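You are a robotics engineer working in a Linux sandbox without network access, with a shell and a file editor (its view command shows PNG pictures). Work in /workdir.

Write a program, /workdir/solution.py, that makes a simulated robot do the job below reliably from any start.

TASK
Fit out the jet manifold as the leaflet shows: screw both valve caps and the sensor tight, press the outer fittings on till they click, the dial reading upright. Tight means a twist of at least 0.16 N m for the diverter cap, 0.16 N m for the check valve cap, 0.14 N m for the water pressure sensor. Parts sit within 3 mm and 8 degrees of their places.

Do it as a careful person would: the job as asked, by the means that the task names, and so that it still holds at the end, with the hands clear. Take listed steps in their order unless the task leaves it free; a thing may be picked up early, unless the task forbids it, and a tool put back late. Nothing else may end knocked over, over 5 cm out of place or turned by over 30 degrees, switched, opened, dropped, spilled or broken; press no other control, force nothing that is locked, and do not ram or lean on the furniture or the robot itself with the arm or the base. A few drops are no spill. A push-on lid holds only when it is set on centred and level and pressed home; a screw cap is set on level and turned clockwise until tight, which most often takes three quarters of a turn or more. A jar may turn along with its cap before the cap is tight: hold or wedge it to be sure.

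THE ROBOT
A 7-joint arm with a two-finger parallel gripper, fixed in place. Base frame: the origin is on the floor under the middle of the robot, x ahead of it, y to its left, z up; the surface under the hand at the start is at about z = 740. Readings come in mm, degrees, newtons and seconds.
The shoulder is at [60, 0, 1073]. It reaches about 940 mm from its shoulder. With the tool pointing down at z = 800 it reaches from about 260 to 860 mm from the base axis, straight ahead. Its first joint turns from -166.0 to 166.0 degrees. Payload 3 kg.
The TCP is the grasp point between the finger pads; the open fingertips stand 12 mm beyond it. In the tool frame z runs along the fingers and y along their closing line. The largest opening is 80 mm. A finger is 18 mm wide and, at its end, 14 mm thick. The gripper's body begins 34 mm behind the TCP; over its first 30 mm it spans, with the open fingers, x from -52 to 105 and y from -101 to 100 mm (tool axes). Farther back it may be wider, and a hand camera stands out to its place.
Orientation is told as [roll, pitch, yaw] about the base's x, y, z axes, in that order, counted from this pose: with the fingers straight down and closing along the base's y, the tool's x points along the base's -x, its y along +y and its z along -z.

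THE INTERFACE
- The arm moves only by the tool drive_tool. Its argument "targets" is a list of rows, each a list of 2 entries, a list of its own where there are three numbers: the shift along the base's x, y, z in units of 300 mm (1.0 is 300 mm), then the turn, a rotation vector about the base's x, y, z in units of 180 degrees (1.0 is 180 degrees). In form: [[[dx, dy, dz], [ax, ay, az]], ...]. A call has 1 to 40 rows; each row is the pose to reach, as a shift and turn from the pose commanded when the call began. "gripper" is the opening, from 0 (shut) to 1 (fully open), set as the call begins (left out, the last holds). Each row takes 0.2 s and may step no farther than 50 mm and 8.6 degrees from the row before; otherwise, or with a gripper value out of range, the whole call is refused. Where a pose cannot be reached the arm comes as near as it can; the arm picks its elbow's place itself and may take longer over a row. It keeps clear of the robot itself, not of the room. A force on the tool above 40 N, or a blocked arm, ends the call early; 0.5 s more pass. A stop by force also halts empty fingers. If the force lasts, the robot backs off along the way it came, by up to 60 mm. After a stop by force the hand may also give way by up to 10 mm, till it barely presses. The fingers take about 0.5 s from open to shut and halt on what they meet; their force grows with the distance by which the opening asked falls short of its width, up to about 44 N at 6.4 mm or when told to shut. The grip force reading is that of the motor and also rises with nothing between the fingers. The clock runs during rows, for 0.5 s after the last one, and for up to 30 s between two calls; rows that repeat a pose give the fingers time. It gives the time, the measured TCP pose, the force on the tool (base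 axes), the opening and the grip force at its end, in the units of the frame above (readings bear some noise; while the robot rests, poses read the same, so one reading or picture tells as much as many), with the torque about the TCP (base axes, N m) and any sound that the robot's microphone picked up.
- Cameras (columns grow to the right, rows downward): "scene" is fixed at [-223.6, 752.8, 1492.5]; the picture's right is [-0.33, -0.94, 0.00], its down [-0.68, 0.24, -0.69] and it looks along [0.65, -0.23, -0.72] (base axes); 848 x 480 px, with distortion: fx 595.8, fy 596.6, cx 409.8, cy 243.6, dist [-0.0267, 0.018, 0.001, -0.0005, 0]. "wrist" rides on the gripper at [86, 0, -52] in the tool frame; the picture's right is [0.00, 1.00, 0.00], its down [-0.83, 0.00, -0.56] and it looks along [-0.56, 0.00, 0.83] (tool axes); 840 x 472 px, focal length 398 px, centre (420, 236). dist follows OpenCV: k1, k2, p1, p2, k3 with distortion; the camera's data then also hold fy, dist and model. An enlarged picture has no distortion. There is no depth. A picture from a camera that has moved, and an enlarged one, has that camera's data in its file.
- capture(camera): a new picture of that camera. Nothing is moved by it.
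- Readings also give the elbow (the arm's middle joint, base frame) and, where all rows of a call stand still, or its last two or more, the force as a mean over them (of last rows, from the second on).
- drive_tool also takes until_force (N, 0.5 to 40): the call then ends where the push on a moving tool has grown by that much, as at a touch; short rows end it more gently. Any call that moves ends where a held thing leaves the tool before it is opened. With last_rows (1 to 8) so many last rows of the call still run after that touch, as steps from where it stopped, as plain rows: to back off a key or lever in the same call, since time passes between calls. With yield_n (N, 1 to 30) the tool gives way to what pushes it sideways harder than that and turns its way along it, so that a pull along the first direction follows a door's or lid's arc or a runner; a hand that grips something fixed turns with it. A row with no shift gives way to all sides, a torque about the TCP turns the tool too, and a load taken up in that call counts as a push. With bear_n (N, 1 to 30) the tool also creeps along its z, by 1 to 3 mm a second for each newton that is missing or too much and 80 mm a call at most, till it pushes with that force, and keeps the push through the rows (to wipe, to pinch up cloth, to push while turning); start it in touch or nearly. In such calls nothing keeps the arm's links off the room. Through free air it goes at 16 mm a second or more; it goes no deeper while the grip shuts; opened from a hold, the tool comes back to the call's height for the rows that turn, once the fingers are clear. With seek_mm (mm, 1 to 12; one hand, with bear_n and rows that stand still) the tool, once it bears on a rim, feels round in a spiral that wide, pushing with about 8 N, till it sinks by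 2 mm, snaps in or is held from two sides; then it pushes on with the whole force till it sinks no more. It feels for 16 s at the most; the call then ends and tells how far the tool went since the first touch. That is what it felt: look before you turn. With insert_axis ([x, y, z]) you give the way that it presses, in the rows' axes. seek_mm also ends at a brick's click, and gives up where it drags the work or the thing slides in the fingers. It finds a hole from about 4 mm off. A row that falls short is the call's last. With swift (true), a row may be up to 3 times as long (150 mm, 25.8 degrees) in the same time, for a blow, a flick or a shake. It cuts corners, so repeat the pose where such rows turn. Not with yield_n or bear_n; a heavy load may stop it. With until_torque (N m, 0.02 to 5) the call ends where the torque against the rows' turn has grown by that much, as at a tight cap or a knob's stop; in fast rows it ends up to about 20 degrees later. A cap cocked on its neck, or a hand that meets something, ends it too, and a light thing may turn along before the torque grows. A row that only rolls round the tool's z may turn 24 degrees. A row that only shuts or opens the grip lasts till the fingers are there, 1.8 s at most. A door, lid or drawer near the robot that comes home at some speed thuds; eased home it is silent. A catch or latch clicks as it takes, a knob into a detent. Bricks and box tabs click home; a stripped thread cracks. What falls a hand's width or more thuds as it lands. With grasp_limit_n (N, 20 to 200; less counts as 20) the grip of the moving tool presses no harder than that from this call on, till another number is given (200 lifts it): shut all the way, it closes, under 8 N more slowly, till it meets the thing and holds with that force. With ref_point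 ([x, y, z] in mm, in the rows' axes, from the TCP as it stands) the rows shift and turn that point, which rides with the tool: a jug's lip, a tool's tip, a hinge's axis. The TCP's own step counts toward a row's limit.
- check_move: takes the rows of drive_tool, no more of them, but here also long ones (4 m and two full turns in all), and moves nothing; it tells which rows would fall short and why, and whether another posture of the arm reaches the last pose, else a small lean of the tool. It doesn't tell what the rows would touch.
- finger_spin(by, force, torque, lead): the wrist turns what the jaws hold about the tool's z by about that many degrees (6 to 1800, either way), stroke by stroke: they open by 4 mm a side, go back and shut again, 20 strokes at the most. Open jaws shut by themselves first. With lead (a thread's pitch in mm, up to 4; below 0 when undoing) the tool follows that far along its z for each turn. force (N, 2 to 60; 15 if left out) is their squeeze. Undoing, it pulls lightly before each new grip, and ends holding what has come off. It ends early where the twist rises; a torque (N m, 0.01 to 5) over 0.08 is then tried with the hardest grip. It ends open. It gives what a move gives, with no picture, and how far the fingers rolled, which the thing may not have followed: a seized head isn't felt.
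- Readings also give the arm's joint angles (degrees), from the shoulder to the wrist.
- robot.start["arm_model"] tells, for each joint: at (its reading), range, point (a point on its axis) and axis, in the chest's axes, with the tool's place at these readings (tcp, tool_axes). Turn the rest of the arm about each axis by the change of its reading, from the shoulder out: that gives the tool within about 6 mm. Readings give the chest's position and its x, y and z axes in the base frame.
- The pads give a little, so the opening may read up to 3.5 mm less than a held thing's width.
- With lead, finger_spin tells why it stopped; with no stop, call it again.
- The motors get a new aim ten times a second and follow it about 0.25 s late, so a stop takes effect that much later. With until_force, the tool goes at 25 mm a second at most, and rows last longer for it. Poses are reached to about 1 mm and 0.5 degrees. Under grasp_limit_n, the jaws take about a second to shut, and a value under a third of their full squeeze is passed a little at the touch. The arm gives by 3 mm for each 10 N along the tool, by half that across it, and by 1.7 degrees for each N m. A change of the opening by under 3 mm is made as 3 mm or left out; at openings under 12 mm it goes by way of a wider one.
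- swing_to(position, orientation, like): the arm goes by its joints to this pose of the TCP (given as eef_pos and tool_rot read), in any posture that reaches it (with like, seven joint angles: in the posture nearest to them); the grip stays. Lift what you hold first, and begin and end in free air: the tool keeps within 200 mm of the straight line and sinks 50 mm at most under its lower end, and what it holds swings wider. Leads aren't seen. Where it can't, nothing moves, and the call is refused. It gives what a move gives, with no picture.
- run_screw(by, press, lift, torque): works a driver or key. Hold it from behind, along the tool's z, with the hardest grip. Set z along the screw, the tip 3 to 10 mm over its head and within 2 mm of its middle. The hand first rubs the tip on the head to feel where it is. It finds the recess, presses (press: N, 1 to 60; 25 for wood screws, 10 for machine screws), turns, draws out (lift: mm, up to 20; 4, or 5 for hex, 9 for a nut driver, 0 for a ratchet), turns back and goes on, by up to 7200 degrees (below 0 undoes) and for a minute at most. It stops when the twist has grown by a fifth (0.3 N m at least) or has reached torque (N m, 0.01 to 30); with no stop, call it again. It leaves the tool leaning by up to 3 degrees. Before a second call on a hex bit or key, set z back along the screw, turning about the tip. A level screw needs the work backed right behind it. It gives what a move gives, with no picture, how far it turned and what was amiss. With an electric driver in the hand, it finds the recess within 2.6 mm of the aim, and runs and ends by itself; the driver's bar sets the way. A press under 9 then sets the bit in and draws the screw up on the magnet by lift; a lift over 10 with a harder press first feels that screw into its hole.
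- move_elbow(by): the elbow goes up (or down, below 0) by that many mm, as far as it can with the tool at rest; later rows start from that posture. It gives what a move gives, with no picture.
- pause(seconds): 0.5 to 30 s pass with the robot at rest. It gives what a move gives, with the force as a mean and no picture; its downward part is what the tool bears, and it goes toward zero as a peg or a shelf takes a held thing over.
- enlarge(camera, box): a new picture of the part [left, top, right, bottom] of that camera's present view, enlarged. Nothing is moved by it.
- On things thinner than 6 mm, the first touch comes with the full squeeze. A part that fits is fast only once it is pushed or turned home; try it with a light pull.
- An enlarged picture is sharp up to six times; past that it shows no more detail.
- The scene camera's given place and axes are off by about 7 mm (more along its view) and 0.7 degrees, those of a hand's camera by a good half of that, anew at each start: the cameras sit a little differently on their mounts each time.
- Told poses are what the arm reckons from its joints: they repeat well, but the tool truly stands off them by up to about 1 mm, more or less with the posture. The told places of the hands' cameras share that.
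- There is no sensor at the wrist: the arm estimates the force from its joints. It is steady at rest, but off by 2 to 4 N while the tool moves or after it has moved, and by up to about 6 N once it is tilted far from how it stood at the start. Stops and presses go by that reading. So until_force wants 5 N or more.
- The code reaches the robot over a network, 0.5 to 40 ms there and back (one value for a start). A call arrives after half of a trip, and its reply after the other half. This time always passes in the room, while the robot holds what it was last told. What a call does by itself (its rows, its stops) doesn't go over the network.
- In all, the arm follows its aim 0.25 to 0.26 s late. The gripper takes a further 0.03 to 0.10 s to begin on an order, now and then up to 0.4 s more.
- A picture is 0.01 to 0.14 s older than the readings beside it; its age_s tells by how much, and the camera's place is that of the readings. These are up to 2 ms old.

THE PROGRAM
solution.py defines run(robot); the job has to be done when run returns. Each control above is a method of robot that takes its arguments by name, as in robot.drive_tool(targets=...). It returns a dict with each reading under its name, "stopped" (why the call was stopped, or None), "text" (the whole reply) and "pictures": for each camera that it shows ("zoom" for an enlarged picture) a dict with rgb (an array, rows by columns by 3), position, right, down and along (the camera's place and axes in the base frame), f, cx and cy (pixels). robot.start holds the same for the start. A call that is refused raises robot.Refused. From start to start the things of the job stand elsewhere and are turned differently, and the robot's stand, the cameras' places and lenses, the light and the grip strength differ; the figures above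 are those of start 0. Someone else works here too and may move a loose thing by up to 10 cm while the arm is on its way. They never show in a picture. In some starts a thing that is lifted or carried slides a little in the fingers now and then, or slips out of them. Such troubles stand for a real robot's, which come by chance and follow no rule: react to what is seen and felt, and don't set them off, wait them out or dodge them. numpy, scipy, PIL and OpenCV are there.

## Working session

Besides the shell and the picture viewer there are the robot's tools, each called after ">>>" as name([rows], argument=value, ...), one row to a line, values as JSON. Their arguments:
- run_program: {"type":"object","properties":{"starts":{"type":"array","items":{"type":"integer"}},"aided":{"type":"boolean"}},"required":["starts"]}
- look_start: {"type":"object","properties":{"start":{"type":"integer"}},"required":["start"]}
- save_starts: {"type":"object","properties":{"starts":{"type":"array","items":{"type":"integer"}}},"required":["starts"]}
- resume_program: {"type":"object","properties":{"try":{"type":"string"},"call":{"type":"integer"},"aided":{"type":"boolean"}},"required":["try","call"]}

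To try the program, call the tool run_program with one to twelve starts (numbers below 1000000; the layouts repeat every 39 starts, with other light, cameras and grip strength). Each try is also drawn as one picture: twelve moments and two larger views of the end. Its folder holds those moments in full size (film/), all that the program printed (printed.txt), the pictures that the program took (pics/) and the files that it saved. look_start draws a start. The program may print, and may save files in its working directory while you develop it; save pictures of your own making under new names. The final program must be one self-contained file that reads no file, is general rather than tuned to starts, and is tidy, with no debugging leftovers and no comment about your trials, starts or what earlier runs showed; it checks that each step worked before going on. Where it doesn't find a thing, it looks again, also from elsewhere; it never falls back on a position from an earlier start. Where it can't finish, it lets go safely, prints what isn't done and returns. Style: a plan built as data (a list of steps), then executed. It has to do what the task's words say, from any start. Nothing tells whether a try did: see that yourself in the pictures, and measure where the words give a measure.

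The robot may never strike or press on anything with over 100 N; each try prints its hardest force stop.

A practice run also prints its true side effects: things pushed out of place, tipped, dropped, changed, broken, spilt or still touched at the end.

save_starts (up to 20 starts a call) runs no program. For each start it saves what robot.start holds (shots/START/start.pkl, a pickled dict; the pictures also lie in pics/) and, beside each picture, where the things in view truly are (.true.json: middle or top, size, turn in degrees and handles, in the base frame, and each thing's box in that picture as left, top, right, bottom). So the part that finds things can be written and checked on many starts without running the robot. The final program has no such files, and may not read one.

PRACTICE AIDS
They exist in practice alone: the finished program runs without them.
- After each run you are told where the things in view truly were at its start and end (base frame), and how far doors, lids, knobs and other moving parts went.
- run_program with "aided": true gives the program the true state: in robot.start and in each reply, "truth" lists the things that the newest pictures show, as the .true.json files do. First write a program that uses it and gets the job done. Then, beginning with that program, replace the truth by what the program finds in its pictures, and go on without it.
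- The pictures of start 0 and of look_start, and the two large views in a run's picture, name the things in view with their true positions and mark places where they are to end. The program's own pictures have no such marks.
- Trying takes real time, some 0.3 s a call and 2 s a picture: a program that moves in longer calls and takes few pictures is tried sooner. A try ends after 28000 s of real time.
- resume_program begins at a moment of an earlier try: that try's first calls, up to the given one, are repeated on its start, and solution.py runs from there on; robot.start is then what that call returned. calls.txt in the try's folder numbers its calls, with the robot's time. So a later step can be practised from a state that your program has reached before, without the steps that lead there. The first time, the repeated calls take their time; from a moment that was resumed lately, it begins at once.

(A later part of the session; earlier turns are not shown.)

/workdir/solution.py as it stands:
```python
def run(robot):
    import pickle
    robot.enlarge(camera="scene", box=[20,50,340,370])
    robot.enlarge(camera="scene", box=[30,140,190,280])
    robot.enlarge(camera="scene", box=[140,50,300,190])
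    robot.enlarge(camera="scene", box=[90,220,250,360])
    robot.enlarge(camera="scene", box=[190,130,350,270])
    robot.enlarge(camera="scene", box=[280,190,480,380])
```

View /workdir/runs/003_start0/film.png

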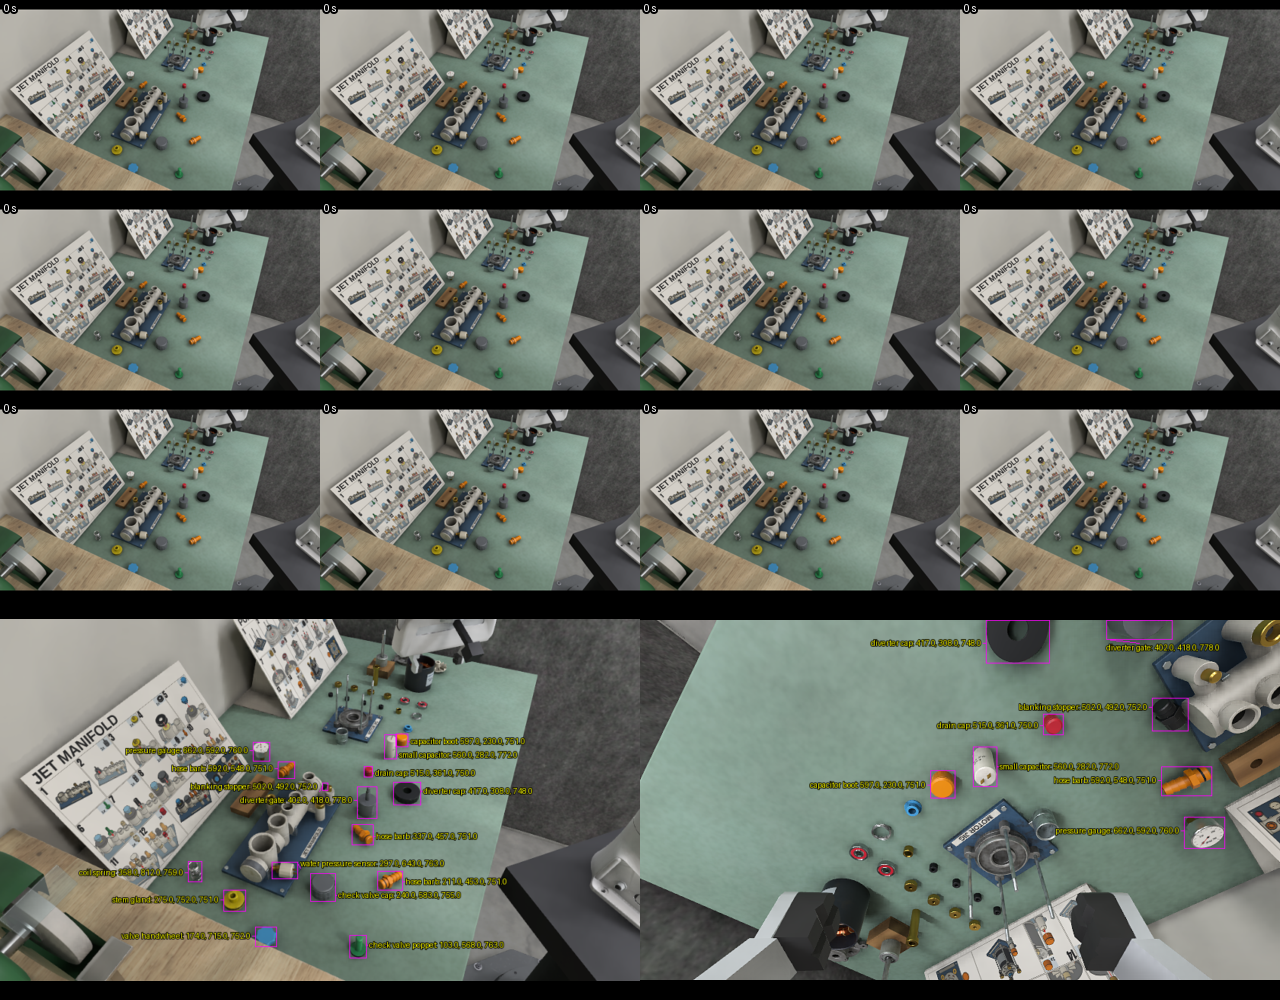

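View /workdir/runs/003_start0/pics/001_zoom.png

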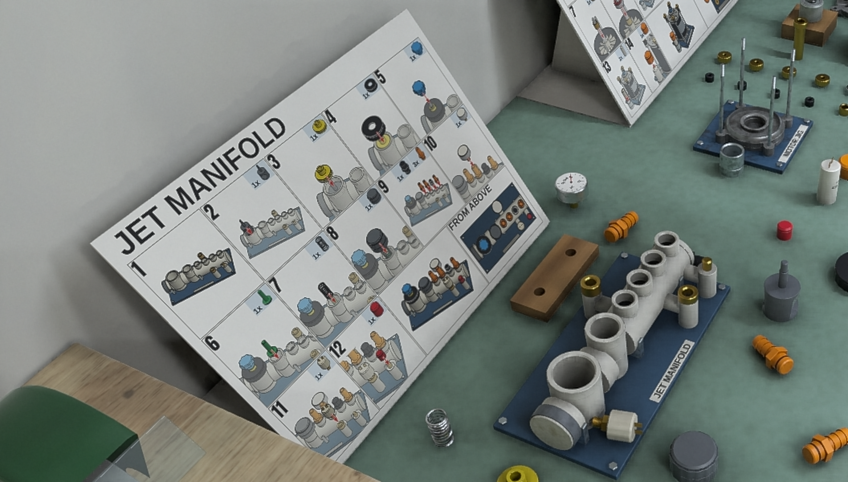

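View /workdir/runs/003_start0/pics/006_zoom.png

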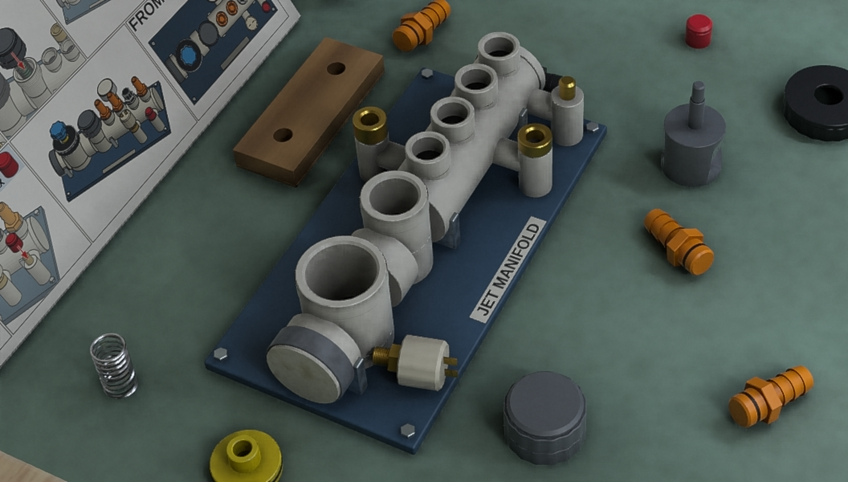

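```bash
cd /workdir; python3 -c "
import json,pickle,numpy as np
d=json.load(open(f'shots/22/pics/000_scene.true.json'))
for t in d['things']: print(t)
for i in range(0,40):
    d=json.load(open(f'shots/{i}/pics/000_scene.true.json'))
    s=pickle.load(open(f'shots/{i}/start.pkl','rb'))
    P=np.array([t['centre'] for t in d['things'] if 'capac' not in t['name'] and 'centre' in t])
    print(i,len(d['things']),s['eef_pos'],s['tool_rot'],s['chest position'][2],s['pictures']['scene']['position'],P.mean(0).round(),np.hypot(P[:,0],P[:,1]).min().round(),np.hypot(P[:,0],P[:,1]).max().round(),[(t['name'][:5],t.get('tilt')) for t in d['things'] if t.get('tilt') not in (0,90,96)], s['pictures']['wrist']['rgb'].shape, s['pictures']['wrist']['f'],s['pictures']['scene']['rgb'].shape)
"
```

```text
{'name': 'diverter gate', 'centre': [779.0, 105.0, 778.0], 'size': [41.0, 41.0, 77.0], 'yaw': -58.0, 'tilt': 0, 'foot_top_z': [740.0, 817.0], 'box': [487, 184, 513, 223]}
{'name': 'stem gland', 'centre': [435.0, 228.0, 751.0], 'size': [40.0, 40.0, 22.0], 'yaw': 149.0, 'tilt': 0, 'foot_top_z': [740.0, 762.0], 'box': [285, 271, 311, 294]}
{'name': 'check valve poppet', 'centre': [674.0, 240.0, 763.0], 'size': [29.0, 29.0, 46.0], 'yaw': 30.0, 'tilt': 0, 'foot_top_z': [740.0, 786.0], 'box': [395, 184, 411, 210]}
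{'name': 'coil spring', 'centre': [627.0, 223.0, 759.0], 'size': [21.0, 21.0, 38.0], 'yaw': 15.0, 'tilt': 0, 'foot_top_z': [740.0, 778.0], 'box': [382, 205, 395, 228]}
{'name': 'diverter cap', 'centre': [618.0, -130.0, 748.0], 'size': [60.0, 60.0, 16.0], 'yaw': -96.0, 'tilt': 0, 'foot_top_z': [740.0, 756.0], 'box': [524, 335, 566, 376]}
{'name': 'valve handwheel', 'centre': [745.0, 272.0, 752.0], 'size': [38.0, 38.0, 24.0], 'yaw': 148.0, 'tilt': 0, 'foot_top_z': [740.0, 764.0], 'box': [408, 160, 428, 179]}
{'name': 'check valve cap', 'centre': [525.0, 11.0, 755.0], 'size': [48.0, 48.0, 30.0], 'yaw': 123.0, 'tilt': 0, 'foot_top_z': [740.0, 770.0], 'box': [417, 314, 450, 350]}
{'name': 'hose barb', 'centre': [784.0, -141.0, 751.0], 'size': [27.0, 23.0, 52.0], 'yaw': 11.0, 'tilt': 96, 'foot_top_z': [737.0, 766.0], 'box': [601, 280, 636, 307]}
{'name': 'hose barb', 'centre': [689.0, -167.0, 751.0], 'size': [27.0, 23.0, 52.0], 'yaw': 8.0, 'tilt': 96, 'foot_top_z': [737.0, 766.0], 'box': [577, 326, 613, 356]}
{'name': 'hose barb', 'centre': [450.0, 113.0, 751.0], 'size': [27.0, 23.0, 52.0], 'yaw': 57.0, 'tilt': 96, 'foot_top_z': [737.0, 766.0], 'box': [333, 311, 368, 329]}
{'name': 'blanking stopper', 'centre': [550.0, -61.0, 752.0], 'size': [27.0, 23.0, 36.0], 'yaw': 108.0, 'tilt': 90, 'foot_top_z': [740.0, 763.0], 'box': [468, 339, 491, 366]}
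{'name': 'pressure gauge', 'centre': [743.0, 205.0, 760.0], 'size': [42.0, 42.0, 40.0], 'yaw': 3.0, 'tilt': 0, 'foot_top_z': [740.0, 780.0], 'box': [432, 172, 456, 197]}
{'name': 'water pressure sensor', 'centre': [767.0, -223.0, 755.0], 'size': [30.0, 30.0, 50.0], 'yaw': -154.0, 'tilt': 90, 'foot_top_z': [740.0, 770.0], 'box': [646, 316, 670, 348]}
{'name': 'drain cap', 'centre': [420.0, -56.0, 750.0], 'size': [19.0, 19.0, 19.0], 'yaw': 149.0, 'tilt': 0, 'foot_top_z': [740.0, 759.0], 'box': [406, 399, 419, 417]}
{'name': 'bench grinder switch', 'centre': [673.0, 630.0, 928.0], 'handles': [[670.0, 630.0, 919.0]], 'moves': 'turns', 'axis': [0.0, -1.0, 0.0], 'pivot': [674.0, 630.0, 928.0], 'now': -7.0, 'shut_open': [-7.0, 7.0], 'box': [252, 13, 261, 31]}
{'name': 'bench grinder wheels', 'centre': [748.0, 630.0, 1025.0], 'moves': 'turns', 'axis': [0.0, -1.0, 0.0], 'pivot': [748.0, 630.0, 1025.0], 'now': 0.0, 'shut_open': [0.0, 180.0], 'box': [289, -9, 349, 30]}
0 16 [475.5, 250.2, 1041.0] [-0.1, 0.1, -0.1] 1072.8 [-223.6  752.8 1492.5] [363. 550. 756.] 500.0 888.0 [] (472, 840, 3) 397.7 (480, 848, 3)
1 16 [508.7, -95.7, 1062.3] [0.1, 0.1, -0.2] 1073.2 [ 322.5  555.  1625.3] [626. 145. 755.] 425.0 886.0 [] (472, 840, 3) 397.7 (480, 848, 3)
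2 14 [319.2, 460.8, 1095.4] [0.0, -0.1, 0.0] 1072.9 [ 686.7 -123.2 1598.9] [439. 432. 755.] 432.0 835.0 [] (472, 840, 3) 397.7 (480, 848, 3)
3 14 [-16.8, 434.3, 1073.0] [0.0, 0.0, 0.1] 1073.0 [ 426.7  -18.5 1568.4] [346. 571. 755.] 508.0 889.0 [] (472, 840, 3) 397.7 (480, 848, 3)
4 16 [301.4, -223.6, 1095.3] [0.0, 0.0, 0.0] 1073.1 [ 359.8 -590.9 1525.8] [629.  60. 755.] 448.0 837.0 [] (472, 840, 3) 397.7 (480, 848, 3)
5 14 [397.9, 100.9, 1065.3] [0.0, 0.0, 0.0] 1072.8 [ 179.9 -682.  1345.4] [623. -51. 756.] 459.0 857.0 [] (472, 840, 3) 397.7 (480, 848, 3)
6 14 [423.7, 261.9, 1049.4] [0.0, 0.0, 0.0] 1072.9 [ 309.6 -377.7 1607.9] [612. 195. 755.] 460.0 897.0 [] (472, 840, 3) 397.7 (480, 848, 3)
7 14 [462.5, 26.6, 1098.9] [0.0, 0.0, 0.0] 1073.0 [ 107.  -609.1 1855.2] [676. -33. 755.] 472.0 850.0 [] (472, 840, 3) 397.7 (480, 848, 3)
8 15 [385.6, -131.7, 1077.0] [0.0, 0.0, 0.0] 1073.0 [ 346.8  607.4 1525.8] [575.  -3. 755.] 414.0 818.0 [] (472, 840, 3) 397.7 (480, 848, 3)
9 14 [470.6, -255.7, 1108.9] [0.0, 0.0, 0.0] 1073.1 [-218.3 -639.4 1421.4] [ 471. -337.  756.] 433.0 802.0 [('blank', 85)] (472, 840, 3) 397.7 (480, 848, 3)
10 16 [442.4, -199.8, 1068.3] [-0.1, -0.1, 0.0] 1072.9 [ 191.5  793.8 1872.8] [650. 141. 755.] 471.0 891.0 [] (472, 840, 3) 397.7 (480, 848, 3)
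11 14 [421.5, 101.4, 1109.8] [0.0, -0.1, 0.0] 1072.9 [ 201.3 -538.5 1561.8] [607. -91. 756.] 462.0 834.0 [] (472, 840, 3) 397.7 (480, 848, 3)
12 16 [469.4, 273.0, 1010.4] [0.0, 0.0, 0.0] 1073.0 [-389.1  530.9 1398. ] [369. 575. 755.] 510.0 869.0 [] (472, 840, 3) 397.7 (480, 848, 3)
13 14 [156.2, 415.7, 1062.6] [-0.1, 0.0, 0.1] 1072.9 [ 693.3  -72.4 1523.1] [410. 522. 755.] 491.0 855.0 [] (472, 840, 3) 397.7 (480, 848, 3)
14 14 [384.8, 149.2, 1072.2] [0.0, 0.0, 0.0] 1073.0 [ 166.9 -459.6 1507.1] [640.  25. 755.] 459.0 889.0 [] (472, 840, 3) 397.7 (480, 848, 3)
15 14 [-73.7, 479.4, 1066.5] [0.0, 0.0, 0.0] 1072.9 [ 568.  -442.8 1736.9] [406. 506. 755.] 505.0 846.0 [] (472, 840, 3) 397.7 (480, 848, 3)
16 15 [396.8, -88.7, 1014.7] [0.0, 0.0, 0.1] 1073.2 [ 433.1 -789.6 1409.4] [649. -24. 756.] 465.0 865.0 [] (472, 840, 3) 397.7 (480, 848, 3)
17 16 [380.9, -218.0, 1042.6] [-0.1, 0.0, 0.1] 1072.9 [ 244.3  472.3 1615. ] [599.  56. 755.] 433.0 803.0 [] (472, 840, 3) 397.7 (480, 848, 3)
18 14 [409.8, 67.5, 1064.0] [0.0, 0.0, 0.0] 1073.0 [ 158.3 -585.  1428.7] [580.  73. 755.] 462.0 803.0 [] (472, 840, 3) 397.7 (480, 848, 3)
19 16 [340.1, -278.9, 1015.5] [0.0, 0.0, 0.0] 1072.8 [ 343.4  534.9 1619.5] [643.  36. 755.] 504.0 866.0 [] (472, 840, 3) 397.7 (480, 848, 3)
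20 16 [543.3, -9.1, 1089.4] [0.0, 0.1, 0.0] 1073.1 [ 369.2  546.8 1623.8] [658.  27. 755.] 447.0 812.0 [('water', 89)] (472, 840, 3) 397.7 (480, 848, 3)
21 16 [473.8, -211.4, 1111.2] [0.0, -0.1, 0.0] 1073.2 [ 130.8  596.9 1497.4] [616. -22. 755.] 389.0 879.0 [] (472, 840, 3) 397.7 (480, 848, 3)
22 16 [424.7, 330.5, 1097.3] [0.0, 0.0, 0.0] 1072.9 [ 156.7 -338.  1597.6] [639. 117. 783.] 424.0 978.0 [('bench', None), ('bench', None)] (472, 840, 3) 397.7 (480, 848, 3)
23 14 [63.4, 522.7, 1048.3] [0.0, 0.0, 0.0] 1073.1 [ 743.4 -138.9 1517.3] [445. 495. 755.] 452.0 895.0 [] (472, 840, 3) 397.7 (480, 848, 3)
24 14 [411.5, 240.7, 1108.9] [0.0, 0.0, 0.0] 1073.1 [ 172.3 -612.  1452.5] [591. 130. 755.] 419.0 871.0 [] (472, 840, 3) 397.7 (480, 848, 3)
25 16 [376.4, 414.0, 1036.9] [0.1, 0.0, 0.0] 1073.2 [  82.3 -535.6 1369.9] [628.  99. 783.] 473.0 978.0 [('hose ', 91), ('bench', None), ('bench', None)] (472, 840, 3) 397.7 (480, 848, 3)
26 14 [106.0, 407.0, 1019.2] [0.0, 0.0, 0.0] 1072.9 [ 636.2  -32.7 1655.3] [424. 487. 755.] 450.0 888.0 [] (472, 840, 3) 397.7 (480, 848, 3)
27 16 [414.9, 241.2, 1080.5] [-0.1, 0.0, 0.1] 1072.9 [-283.3  754.3 1862.5] [439. 516. 755.] 513.0 872.0 [] (472, 840, 3) 397.7 (480, 848, 3)
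28 14 [236.0, 335.5, 1040.4] [0.1, 0.0, 0.0] 1073.0 [ 781.7 -167.4 1569.7] [466. 442. 756.] 446.0 847.0 [] (472, 840, 3) 397.7 (480, 848, 3)
29 15 [489.0, 211.4, 1015.5] [0.0, 0.0, -0.1] 1072.9 [  18.8 -562.3 1504.5] [616. -29. 773.] 375.0 917.0 [('bench', None)] (472, 840, 3) 397.7 (480, 848, 3)
30 15 [370.3, 72.7, 1116.7] [0.2, -0.1, -0.2] 1073.1 [ -92.4  813.8 1589.5] [380. 509. 755.] 510.0 845.0 [] (472, 840, 3) 397.7 (480, 848, 3)
31 15 [314.6, 335.6, 1112.5] [0.0, 0.0, 0.0] 1072.9 [ 471.8 -233.6 1368.4] [350. 541. 755.] 491.0 870.0 [] (472, 840, 3) 397.7 (480, 848, 3)
32 14 [148.2, 426.9, 1115.5] [0.0, 0.0, 0.0] 1072.9 [-224.1  806.5 1548.8] [354. 553. 755.] 479.0 885.0 [] (472, 840, 3) 397.7 (480, 848, 3)
33 16 [427.6, 320.8, 1065.5] [0.0, 0.1, -0.1] 1072.8 [ 252.7 -703.3 1438.9] [628.  52. 783.] 438.0 947.0 [('bench', None), ('bench', None)] (472, 840, 3) 397.7 (480, 848, 3)
34 16 [412.0, -164.7, 1100.5] [0.0, 0.0, 0.0] 1073.1 [  58.1  353.  1600.9] [606.   1. 755.] 397.0 834.0 [] (472, 840, 3) 397.7 (480, 848, 3)
35 15 [383.7, 296.6, 1009.5] [-0.1, 0.1, 0.1] 1072.8 [ 255.7 -472.3 1617.2] [638.  33. 767.] 430.0 888.0 [('hose ', 97), ('bench', None)] (472, 840, 3) 397.7 (480, 848, 3)
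36 14 [475.9, 95.5, 1031.9] [0.0, -0.1, 0.0] 1072.9 [ 414.9 -558.4 1598.4] [591.  -5. 755.] 430.0 809.0 [] (472, 840, 3) 397.7 (480, 848, 3)
37 14 [137.1, 511.7, 1089.7] [0.0, 0.0, 0.0] 1072.9 [ 454.5  -89.7 1557.4] [368. 520. 755.] 524.0 867.0 [] (472, 840, 3) 397.7 (480, 848, 3)
38 15 [535.6, 22.9, 1058.4] [0.0, 0.0, 0.0] 1072.8 [  96.9  417.9 1494.8] [646.  22. 755.] 457.0 840.0 [] (472, 840, 3) 397.7 (480, 848, 3)
39 16 [419.6, 288.4, 1075.4] [0.0, 0.0, 0.0] 1073.0 [-479.3  678.6 1762.8] [363. 550. 756.] 500.0 888.0 [] (472, 840, 3) 397.7 (480, 848, 3)
```

```bash
cd /workdir; cat > tmp/cam.py <<'E'
import numpy as np, cv2, json, pickle
def load(path):
    c=json.load(open(path+'.json')); c={k:(np.array(v,float) if isinstance(v,list) else v) for k,v in c.items()}
    c['rgb']=cv2.imread(path+'.png')[:,:,::-1].copy(); return c
def ray(c,u,v):
    x=(u-c['cx'])/c['f']; y=(v-c['cy'])/c.get('fy',c['f'])
    if 'dist' in c:
        K=np.array([[c['f'],0,c['cx']],[0,c.get('fy',c['f']),c['cy']],[0,0,1]])
        x,y=cv2.undistortPoints(np.array([[[u,v]]],float),K,np.array(c['dist']))[0,0]
    return x*c['right']+y*c['down']+c['along']
def onz(c,u,v,z):
    d=ray(c,u,v); return c['position']+d*(z-c['position'][2])/d[2]
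def proj(c,P):
    P=np.asarray(P,float)-c['position']; z=P@c['along']; x=P@c['right']/z; y=P@c['down']/z
    if 'dist' in c:
        k1,k2,p1,p2,k3=c['dist']; r=x*x+y*y; g=1+k1*r+k2*r*r+k3*r**3
        x,y=x*g+2*p1*x*y+p2*(r+2*x*x), y*g+p1*(r+2*y*y)+2*p2*x*y
    return np.stack([c['cx']+c['f']*x,c['cy']+c.get('fy',c['f'])*y],-1)
E
python3 -c "
import sys; sys.path.insert(0,'tmp')
from cam import *
c=load('shots/5/pics/000_scene')
for n,(u,v,z) in dict(l_bl=(1370-848,1202-960,740),l_br=(1553-848,1307-960,740),p1=(1275-848,1238-960,748),p2=(1393-848,1335-960,748),p3=(1458-848,1302-960,748),t1=(1045-848,1263-960,740),blk=(1450-848,1262-960,760)).items(): print(n,onz(c,u,v,z).round())
for z in (900,950,1000,1050): print(onz(c,1447-848,1040-960,z).round(), onz(c,1670-848,1119-960,z).round())
d=json.load(open('shots/5/pics/000_scene.true.json'))
for t in d['things']: print(t)
"
```

```text
l_bl [855.  68. 740.]
l_br [ 900. -293.  740.]
p1 [640.  48. 748.]
p2 [ 657. -226.  748.]
p3 [ 782. -221.  748.]
t1 [297. 182. 740.]
blk [ 827. -156.  760.]
[1281.  340.  900.] [1296. -176.  900.]
[1157.  225.  950.] [1170. -233.  950.]
[1034.  110. 1000.] [1045. -290. 1000.]
[ 910.   -4. 1050.] [ 920. -346. 1050.]
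{'name': 'diverter gate', 'centre': [486.0, 102.0, 778.0], 'size': [41.0, 41.0, 77.0], 'yaw': 33.0, 'tilt': 0, 'foot_top_z': [740.0, 817.0], 'box': [321, 265, 349, 314]}
{'name': 'stem gland', 'centre': [689.0, 182.0, 751.0], 'size': [40.0, 40.0, 22.0], 'yaw': 118.0, 'tilt': 0, 'foot_top_z': [740.0, 762.0], 'box': [407, 236, 430, 255]}
{'name': 'check valve poppet', 'centre': [620.0, 14.0, 763.0], 'size': [29.0, 29.0, 46.0], 'yaw': 96.0, 'tilt': 0, 'foot_top_z': [740.0, 786.0], 'box': [428, 283, 445, 313]}
{'name': 'coil spring', 'centre': [624.0, 127.0, 759.0], 'size': [21.0, 21.0, 38.0], 'yaw': -35.0, 'tilt': 0, 'foot_top_z': [740.0, 778.0], 'box': [396, 251, 409, 277]}
{'name': 'diverter cap', 'centre': [431.0, -158.0, 748.0], 'size': [60.0, 60.0, 16.0], 'yaw': 19.0, 'tilt': 0, 'foot_top_z': [740.0, 756.0], 'box': [359, 399, 407, 445]}
{'name': 'valve handwheel', 'centre': [839.0, 77.0, 752.0], 'size': [38.0, 38.0, 24.0], 'yaw': -35.0, 'tilt': 0, 'foot_top_z': [740.0, 764.0], 'box': [510, 236, 531, 255]}
{'name': 'check valve cap', 'centre': [616.0, -210.0, 755.0], 'size': [48.0, 48.0, 30.0], 'yaw': -105.0, 'tilt': 0, 'foot_top_z': [740.0, 770.0], 'box': [507, 369, 545, 409]}
{'name': 'hose barb', 'centre': [613.0, 76.0, 751.0], 'size': [27.0, 23.0, 52.0], 'yaw': 76.0, 'tilt': 96, 'foot_top_z': [737.0, 766.0], 'box': [395, 277, 428, 293]}
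{'name': 'hose barb', 'centre': [526.0, -113.0, 751.0], 'size': [27.0, 23.0, 52.0], 'yaw': 105.0, 'tilt': 96, 'foot_top_z': [737.0, 766.0], 'box': [411, 359, 444, 385]}
{'name': 'hose barb', 'centre': [492.0, -34.0, 751.0], 'size': [27.0, 23.0, 52.0], 'yaw': -173.0, 'tilt': 96, 'foot_top_z': [737.0, 766.0], 'box': [365, 335, 395, 361]}
{'name': 'blanking stopper', 'centre': [675.0, -216.0, 752.0], 'size': [27.0, 23.0, 36.0], 'yaw': 177.0, 'tilt': 90, 'foot_top_z': [740.0, 763.0], 'box': [548, 362, 576, 390]}
{'name': 'pressure gauge', 'centre': [798.0, -313.0, 760.0], 'size': [42.0, 42.0, 40.0], 'yaw': 173.0, 'tilt': 0, 'foot_top_z': [740.0, 780.0], 'box': [667, 359, 704, 395]}
{'name': 'water pressure sensor', 'centre': [769.0, -8.0, 763.0], 'size': [30.0, 30.0, 50.0], 'yaw': 165.0, 'tilt': 90, 'foot_top_z': [748.0, 778.0], 'box': [515, 265, 535, 282]}
{'name': 'drain cap', 'centre': [546.0, -239.0, 750.0], 'size': [19.0, 19.0, 19.0], 'yaw': -172.0, 'tilt': 0, 'foot_top_z': [740.0, 759.0], 'box': [488, 417, 504, 438]}
```

```bash
cd /workdir; mkdir -p dev; cat > dev/base0.py <<'E'
import numpy as np, cv2, math
from scipy.spatial.transform import Rotation as Rot
R0=np.diag([-1.,1.,-1.])
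def rot_of(rpy): return Rot.from_euler('xyz',rpy,degrees=True).as_matrix()@R0
def rpy_of(R): return Rot.from_matrix(R@R0).as_euler('xyz',degrees=True)
def Rz(a): return Rot.from_euler('z',a,degrees=True).as_matrix()
def Ry(a): return Rot.from_euler('y',a,degrees=True).as_matrix()
def Rx(a): return Rot.from_euler('x',a,degrees=True).as_matrix()
class Arm:
    def __init__(s,robot):
        s.r=robot; s.take(robot.start)
    def take(s,o):
        s.o=o; s.p=np.array(o['eef_pos'],float); s.R=rot_of(o['tool_rot']); return o
    def rows(s,p,R,step=45,ang=8):
        d=np.array(p,float)-s.p; w=Rot.from_matrix(R@s.R.T).as_rotvec(degrees=True)
        n=max(1,math.ceil(np.linalg.norm(d)/step),math.ceil(np.linalg.norm(w)/ang))
        return [[list(map(float,d*i/n/300)),list(map(float,w*i/n/180))] for i in range(1,n+1)]
    def go(s,p,R=None,step=45,ang=8,**k):
        R=s.R if R is None else R
        o=s.take(s.r.drive_tool(targets=s.rows(p,R,step,ang),**k))
        print('go',np.round(p,1),rpy_of(R).round(1),'->',o['eef_pos'],o['tool_rot'],o['stopped'],o['joint angles'])
        return o
E
cat dev/base0.py > solution.py; cat >> solution.py <<'E'
def run(robot):
    a=Arm(robot)
    o=a.go([720,-125,1000],Rz(7)@Ry(-26)@R0)
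    print(o['text']); print(o.keys(), o['pictures'].keys())
    robot.capture(camera='wrist')
    for b in ([150,30,430,190],[410,30,690,190],[150,160,430,320],[410,160,690,320],[150,290,430,450],[410,290,690,450]):
        robot.enlarge(camera='wrist',box=b)
    o=a.go([720,-125,930],Rz(7)@Ry(-35)@R0)
    robot.capture(camera='wrist')
E
```

```text
(no output)
```

>>> run_program(starts=[5])

```text
start 5: the program ran to its end; ended at 4 s after 10 calls; force stops 0; side effects: none; picture: runs/004_start5/film.png
truly, at the start (base frame, mm): diverter gate middle [486.0, 102.0, 778.0], turned 33.0 degrees; stem gland middle [689.0, 182.0, 751.0], turned 118.0 degrees; check valve poppet middle [620.0, 14.0, 763.0], turned 96.0 degrees; coil spring middle [624.0, 127.0, 759.0], turned -35.0 degrees; diverter cap middle [431.0, -158.0, 748.0], turned 19.0 degrees; valve handwheel middle [839.0, 77.0, 752.0], turned -35.0 degrees; check valve cap middle [616.0, -210.0, 755.0], turned -105.0 degrees; hose barb middle [613.0, 76.0, 751.0], turned 76.0 degrees; hose barb middle [526.0, -113.0, 751.0], turned 105.0 degrees; hose barb middle [492.0, -34.0, 751.0], turned -173.0 degrees; blanking stopper middle [675.0, -216.0, 752.0], turned 177.0 degrees; pressure gauge middle [798.0, -313.0, 760.0], turned 173.0 degrees; water pressure sensor middle [769.0, -8.0, 763.0], turned 165.0 degrees; drain cap middle [546.0, -239.0, 750.0], turned -172.0 degrees
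truly, at the end (base frame, mm): diverter gate middle [486.0, 102.0, 778.0], turned 33.0 degrees; stem gland middle [689.0, 182.0, 751.0], turned 118.0 degrees; check valve poppet middle [620.0, 14.0, 763.0], turned 96.0 degrees; coil spring middle [624.0, 127.0, 759.0], turned -35.0 degrees; diverter cap middle [431.0, -158.0, 748.0], turned 19.0 degrees; valve handwheel middle [839.0, 77.0, 752.0], turned -35.0 degrees; check valve cap middle [616.0, -210.0, 755.0], turned -105.0 degrees; hose barb middle [613.0, 76.0, 751.0], turned 76.0 degrees; hose barb middle [526.0, -113.0, 751.0], turned 105.0 degrees; hose barb middle [492.0, -34.0, 751.0], turned -173.0 degrees; blanking stopper middle [675.0, -216.0, 752.0], turned 177.0 degrees; pressure gauge middle [798.0, -313.0, 760.0], turned 173.0 degrees; water pressure sensor middle [769.0, -8.0, 763.0], turned 165.0 degrees; drain cap middle [546.0, -239.0, 750.0], turned -172.0 degrees; gauge stand middle [837.0, -122.0, 748.0], turned -90.0 degrees; manifold leaflet middle [994.0, -65.0, 873.0], turned -90.0 degrees
go [ 720 -125 1000] [  0. -26.   7.] -> [719.7, -125.0, 1001.0] [0.4, -25.6, 7.1] None [3.7, 17.2, -15.1, 115.0, 27.9, 26.3, -39.8]
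time: 2.4
eef_pos: [719.7, -125.0, 1001.0]
tool_rot: [0.4, -25.6, 7.1]
wrist_force: [1.0, 0.4, 1.5]
ft_torque: [-0.12, 0.06, -0.16]
grip_width: 79.9
grip_force: 0.0
joint angles: [3.7, 17.2, -15.1, 115.0, 27.9, 26.3, -39.8]
elbow: [230.0, -10.8, 1350.9]
joints allow a turn about the tool's z of: [170.0, -220.0]
chest position: [-0.2, -0.1, 1072.8]
chest axes: [[1.0, 0.0, 0.0001], [0.0, 1.0, 0.0], [-0.0001, 0.0, 1.0]]
dict_keys(['stopped', 'text', 'time', 'eef_pos', 'tool_rot', 'wrist_force', 'ft_torque', 'grip_width', 'grip_force', 'joint angles', 'elbow', "joints allow a turn about the tool's z of", 'chest position', 'chest axes', 'pictures']) dict_keys([])
go [ 720 -125  930] [ -0. -35.   7.] -> [720.4, -125.6, 929.3] [-0.4, -35.4, 6.8] None [-10.1, 24.3, 3.7, 117.1, 56.9, 7.4, -68.6]
```

```bash
cd /workdir; ls runs/004_start5/pics; python3 -c "
import cv2,numpy as np
ims=[cv2.imread(f'runs/004_start5/pics/{i:03d}_zoom.png') for i in range(2,8)]
print([i.shape for i in ims])
cv2.imwrite('tmp/a.png',np.vstack([np.hstack(ims[i:i+2]) for i in (0,2,4)]))
"
```

```text
000_scene.json
000_scene.png
000_wrist.json
000_wrist.png
002_wrist.json
002_wrist.png
003_zoom.json
003_zoom.png
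004_zoom.json
004_zoom.png
005_zoom.json
005_zoom.png
006_zoom.json
006_zoom.png
007_zoom.json
007_zoom.png
008_zoom.json
008_zoom.png
010_wrist.json
010_wrist.png[ WARN:0@0.013] global loadsave.cpp:275 findDecoder imread_('runs/004_start5/pics/002_zoom.png'): can't open/read file: check file path/integrity
Traceback (most recent call last):
  File "<string>", line 4, in <module>
    print([i.shape for i in ims])
           ^^^^^^^
AttributeError: 'NoneType' object has no attribute 'shape'
```

View /workdir/tmp/a.png

```text
The path /workdir/tmp/a.png does not exist. Please provide a valid path.
```

```bash
cd /workdir; cat > tmp/mont.py <<'E'
import cv2,numpy as np,sys
# usage: mont.py out cols scale files...
out,cols,sc=sys.argv[1],int(sys.argv[2]),float(sys.argv[3]); fs=sys.argv[4:]
ims=[cv2.imread(f) for f in fs]
H=max(i.shape[0] for i in ims);W=max(i.shape[1] for i in ims)
o=[]
for f,i in zip(fs,ims):
    c=np.zeros((H,W,3),np.uint8); c[:i.shape[0],:i.shape[1]]=i
    c=cv2.resize(c,None,fx=sc,fy=sc,interpolation=cv2.INTER_AREA)
    cv2.putText(c,f.split('/')[-1][:-4],(3,12),0,0.45,(0,255,255),1); o.append(c)
while len(o)%cols: o.append(np.zeros_like(o[0]))
cv2.imwrite(out,np.vstack([np.hstack(o[i:i+cols]) for i in range(0,len(o),cols)]))
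E
python3 tmp/mont.py tmp/a.png 2 1 runs/004_start5/pics/00[3-8]_zoom.png
```

```text
(no output)
```

View /workdir/tmp/a.png

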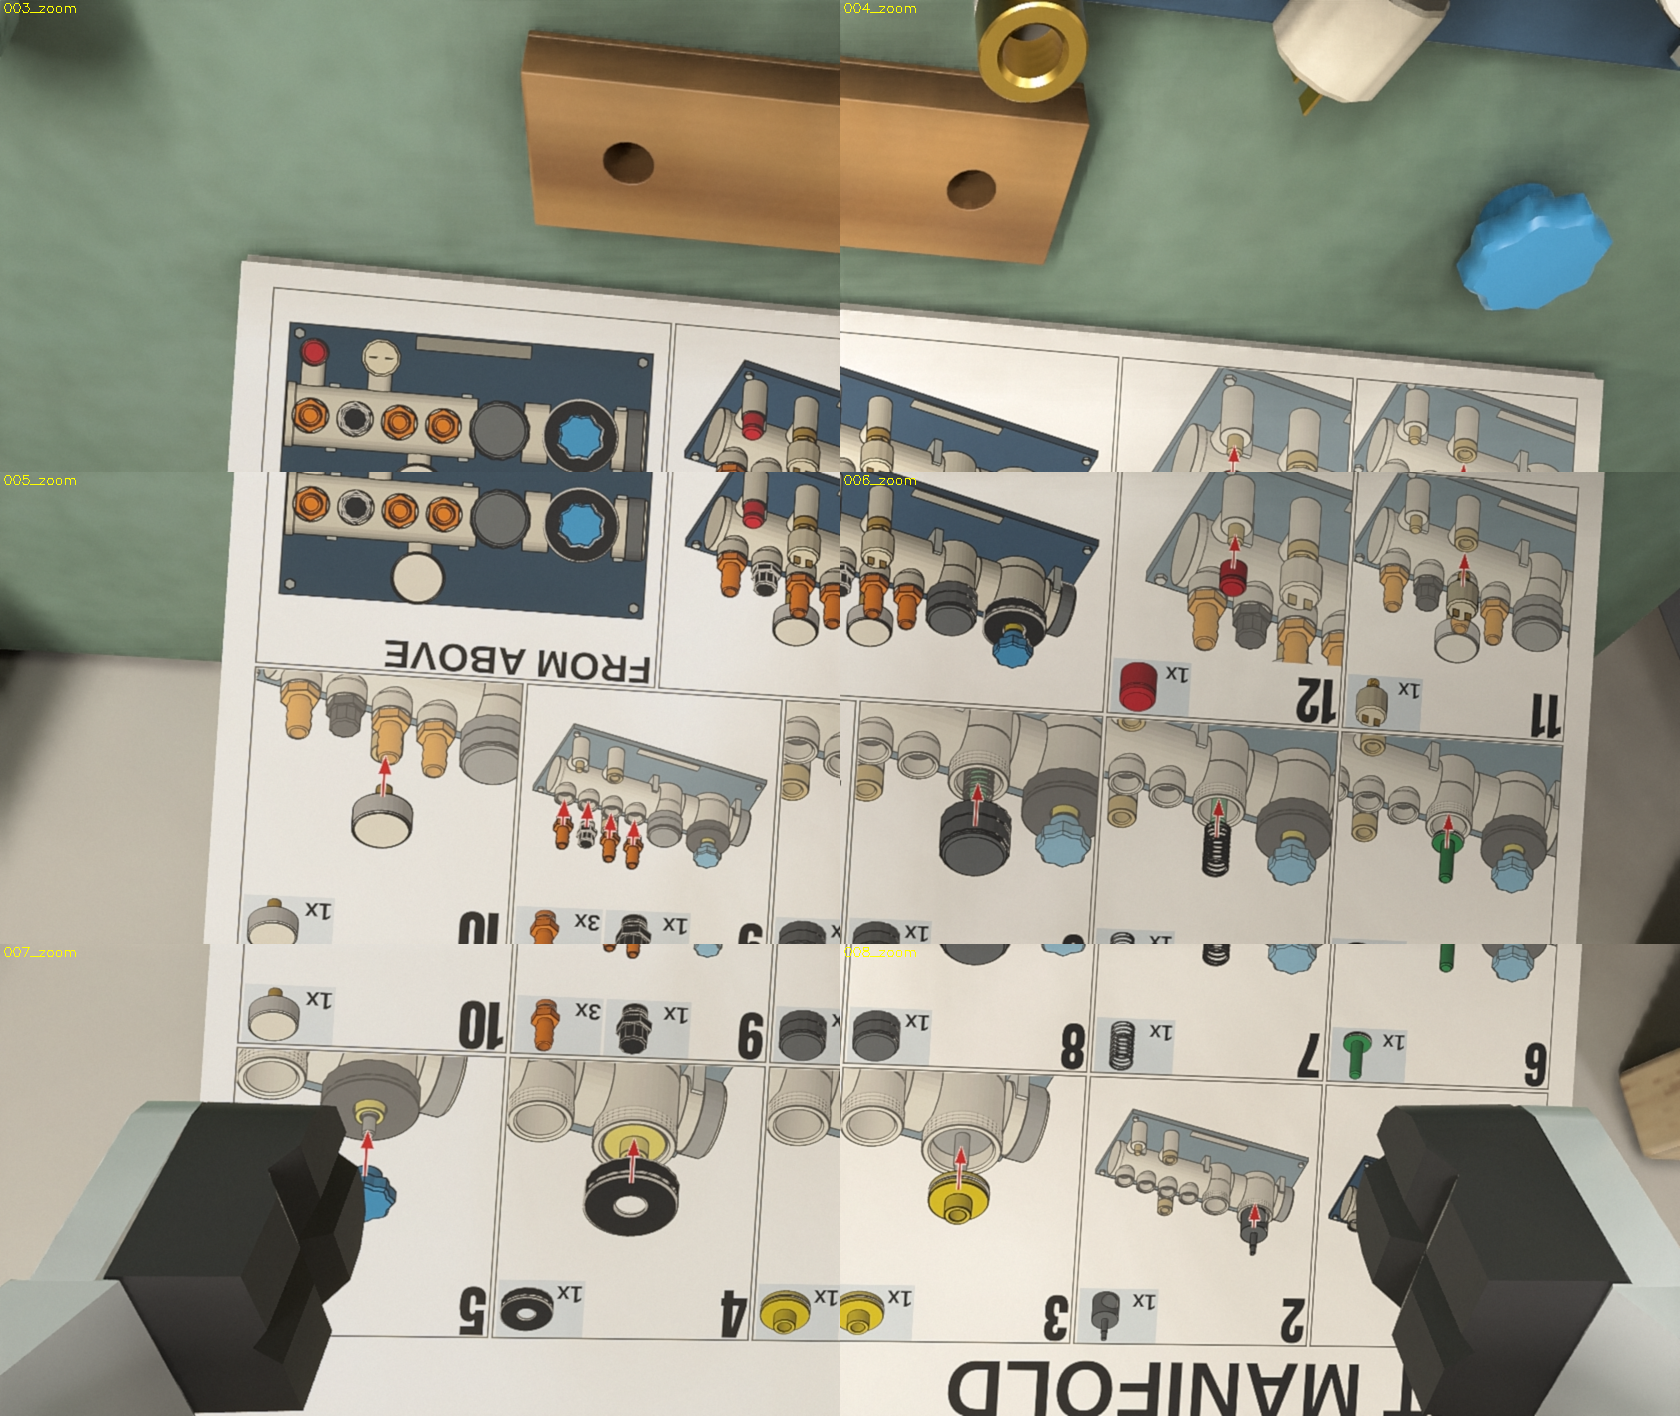

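```bash
cd /workdir; python3 -c "
import cv2,numpy as np
ims=[]
for i in range(6,39):
    im=cv2.imread(f'shots/{i}/pics/000_scene.png'); cv2.putText(im,str(i),(10,40),0,1.5,(0,0,255),3); ims.append(cv2.resize(im,None,fx=0.6,fy=0.6,interpolation=cv2.INTER_AREA))
ims+= [ims[0]*0]*3
cv2.imwrite('tmp/a.png',np.vstack([np.hstack(ims[i:i+4]) for i in range(0,16,4)]))
cv2.imwrite('tmp/b.png',np.vstack([np.hstack(ims[i:i+4]) for i in range(16,36,4)]))
"
```

```text
(no output)
```

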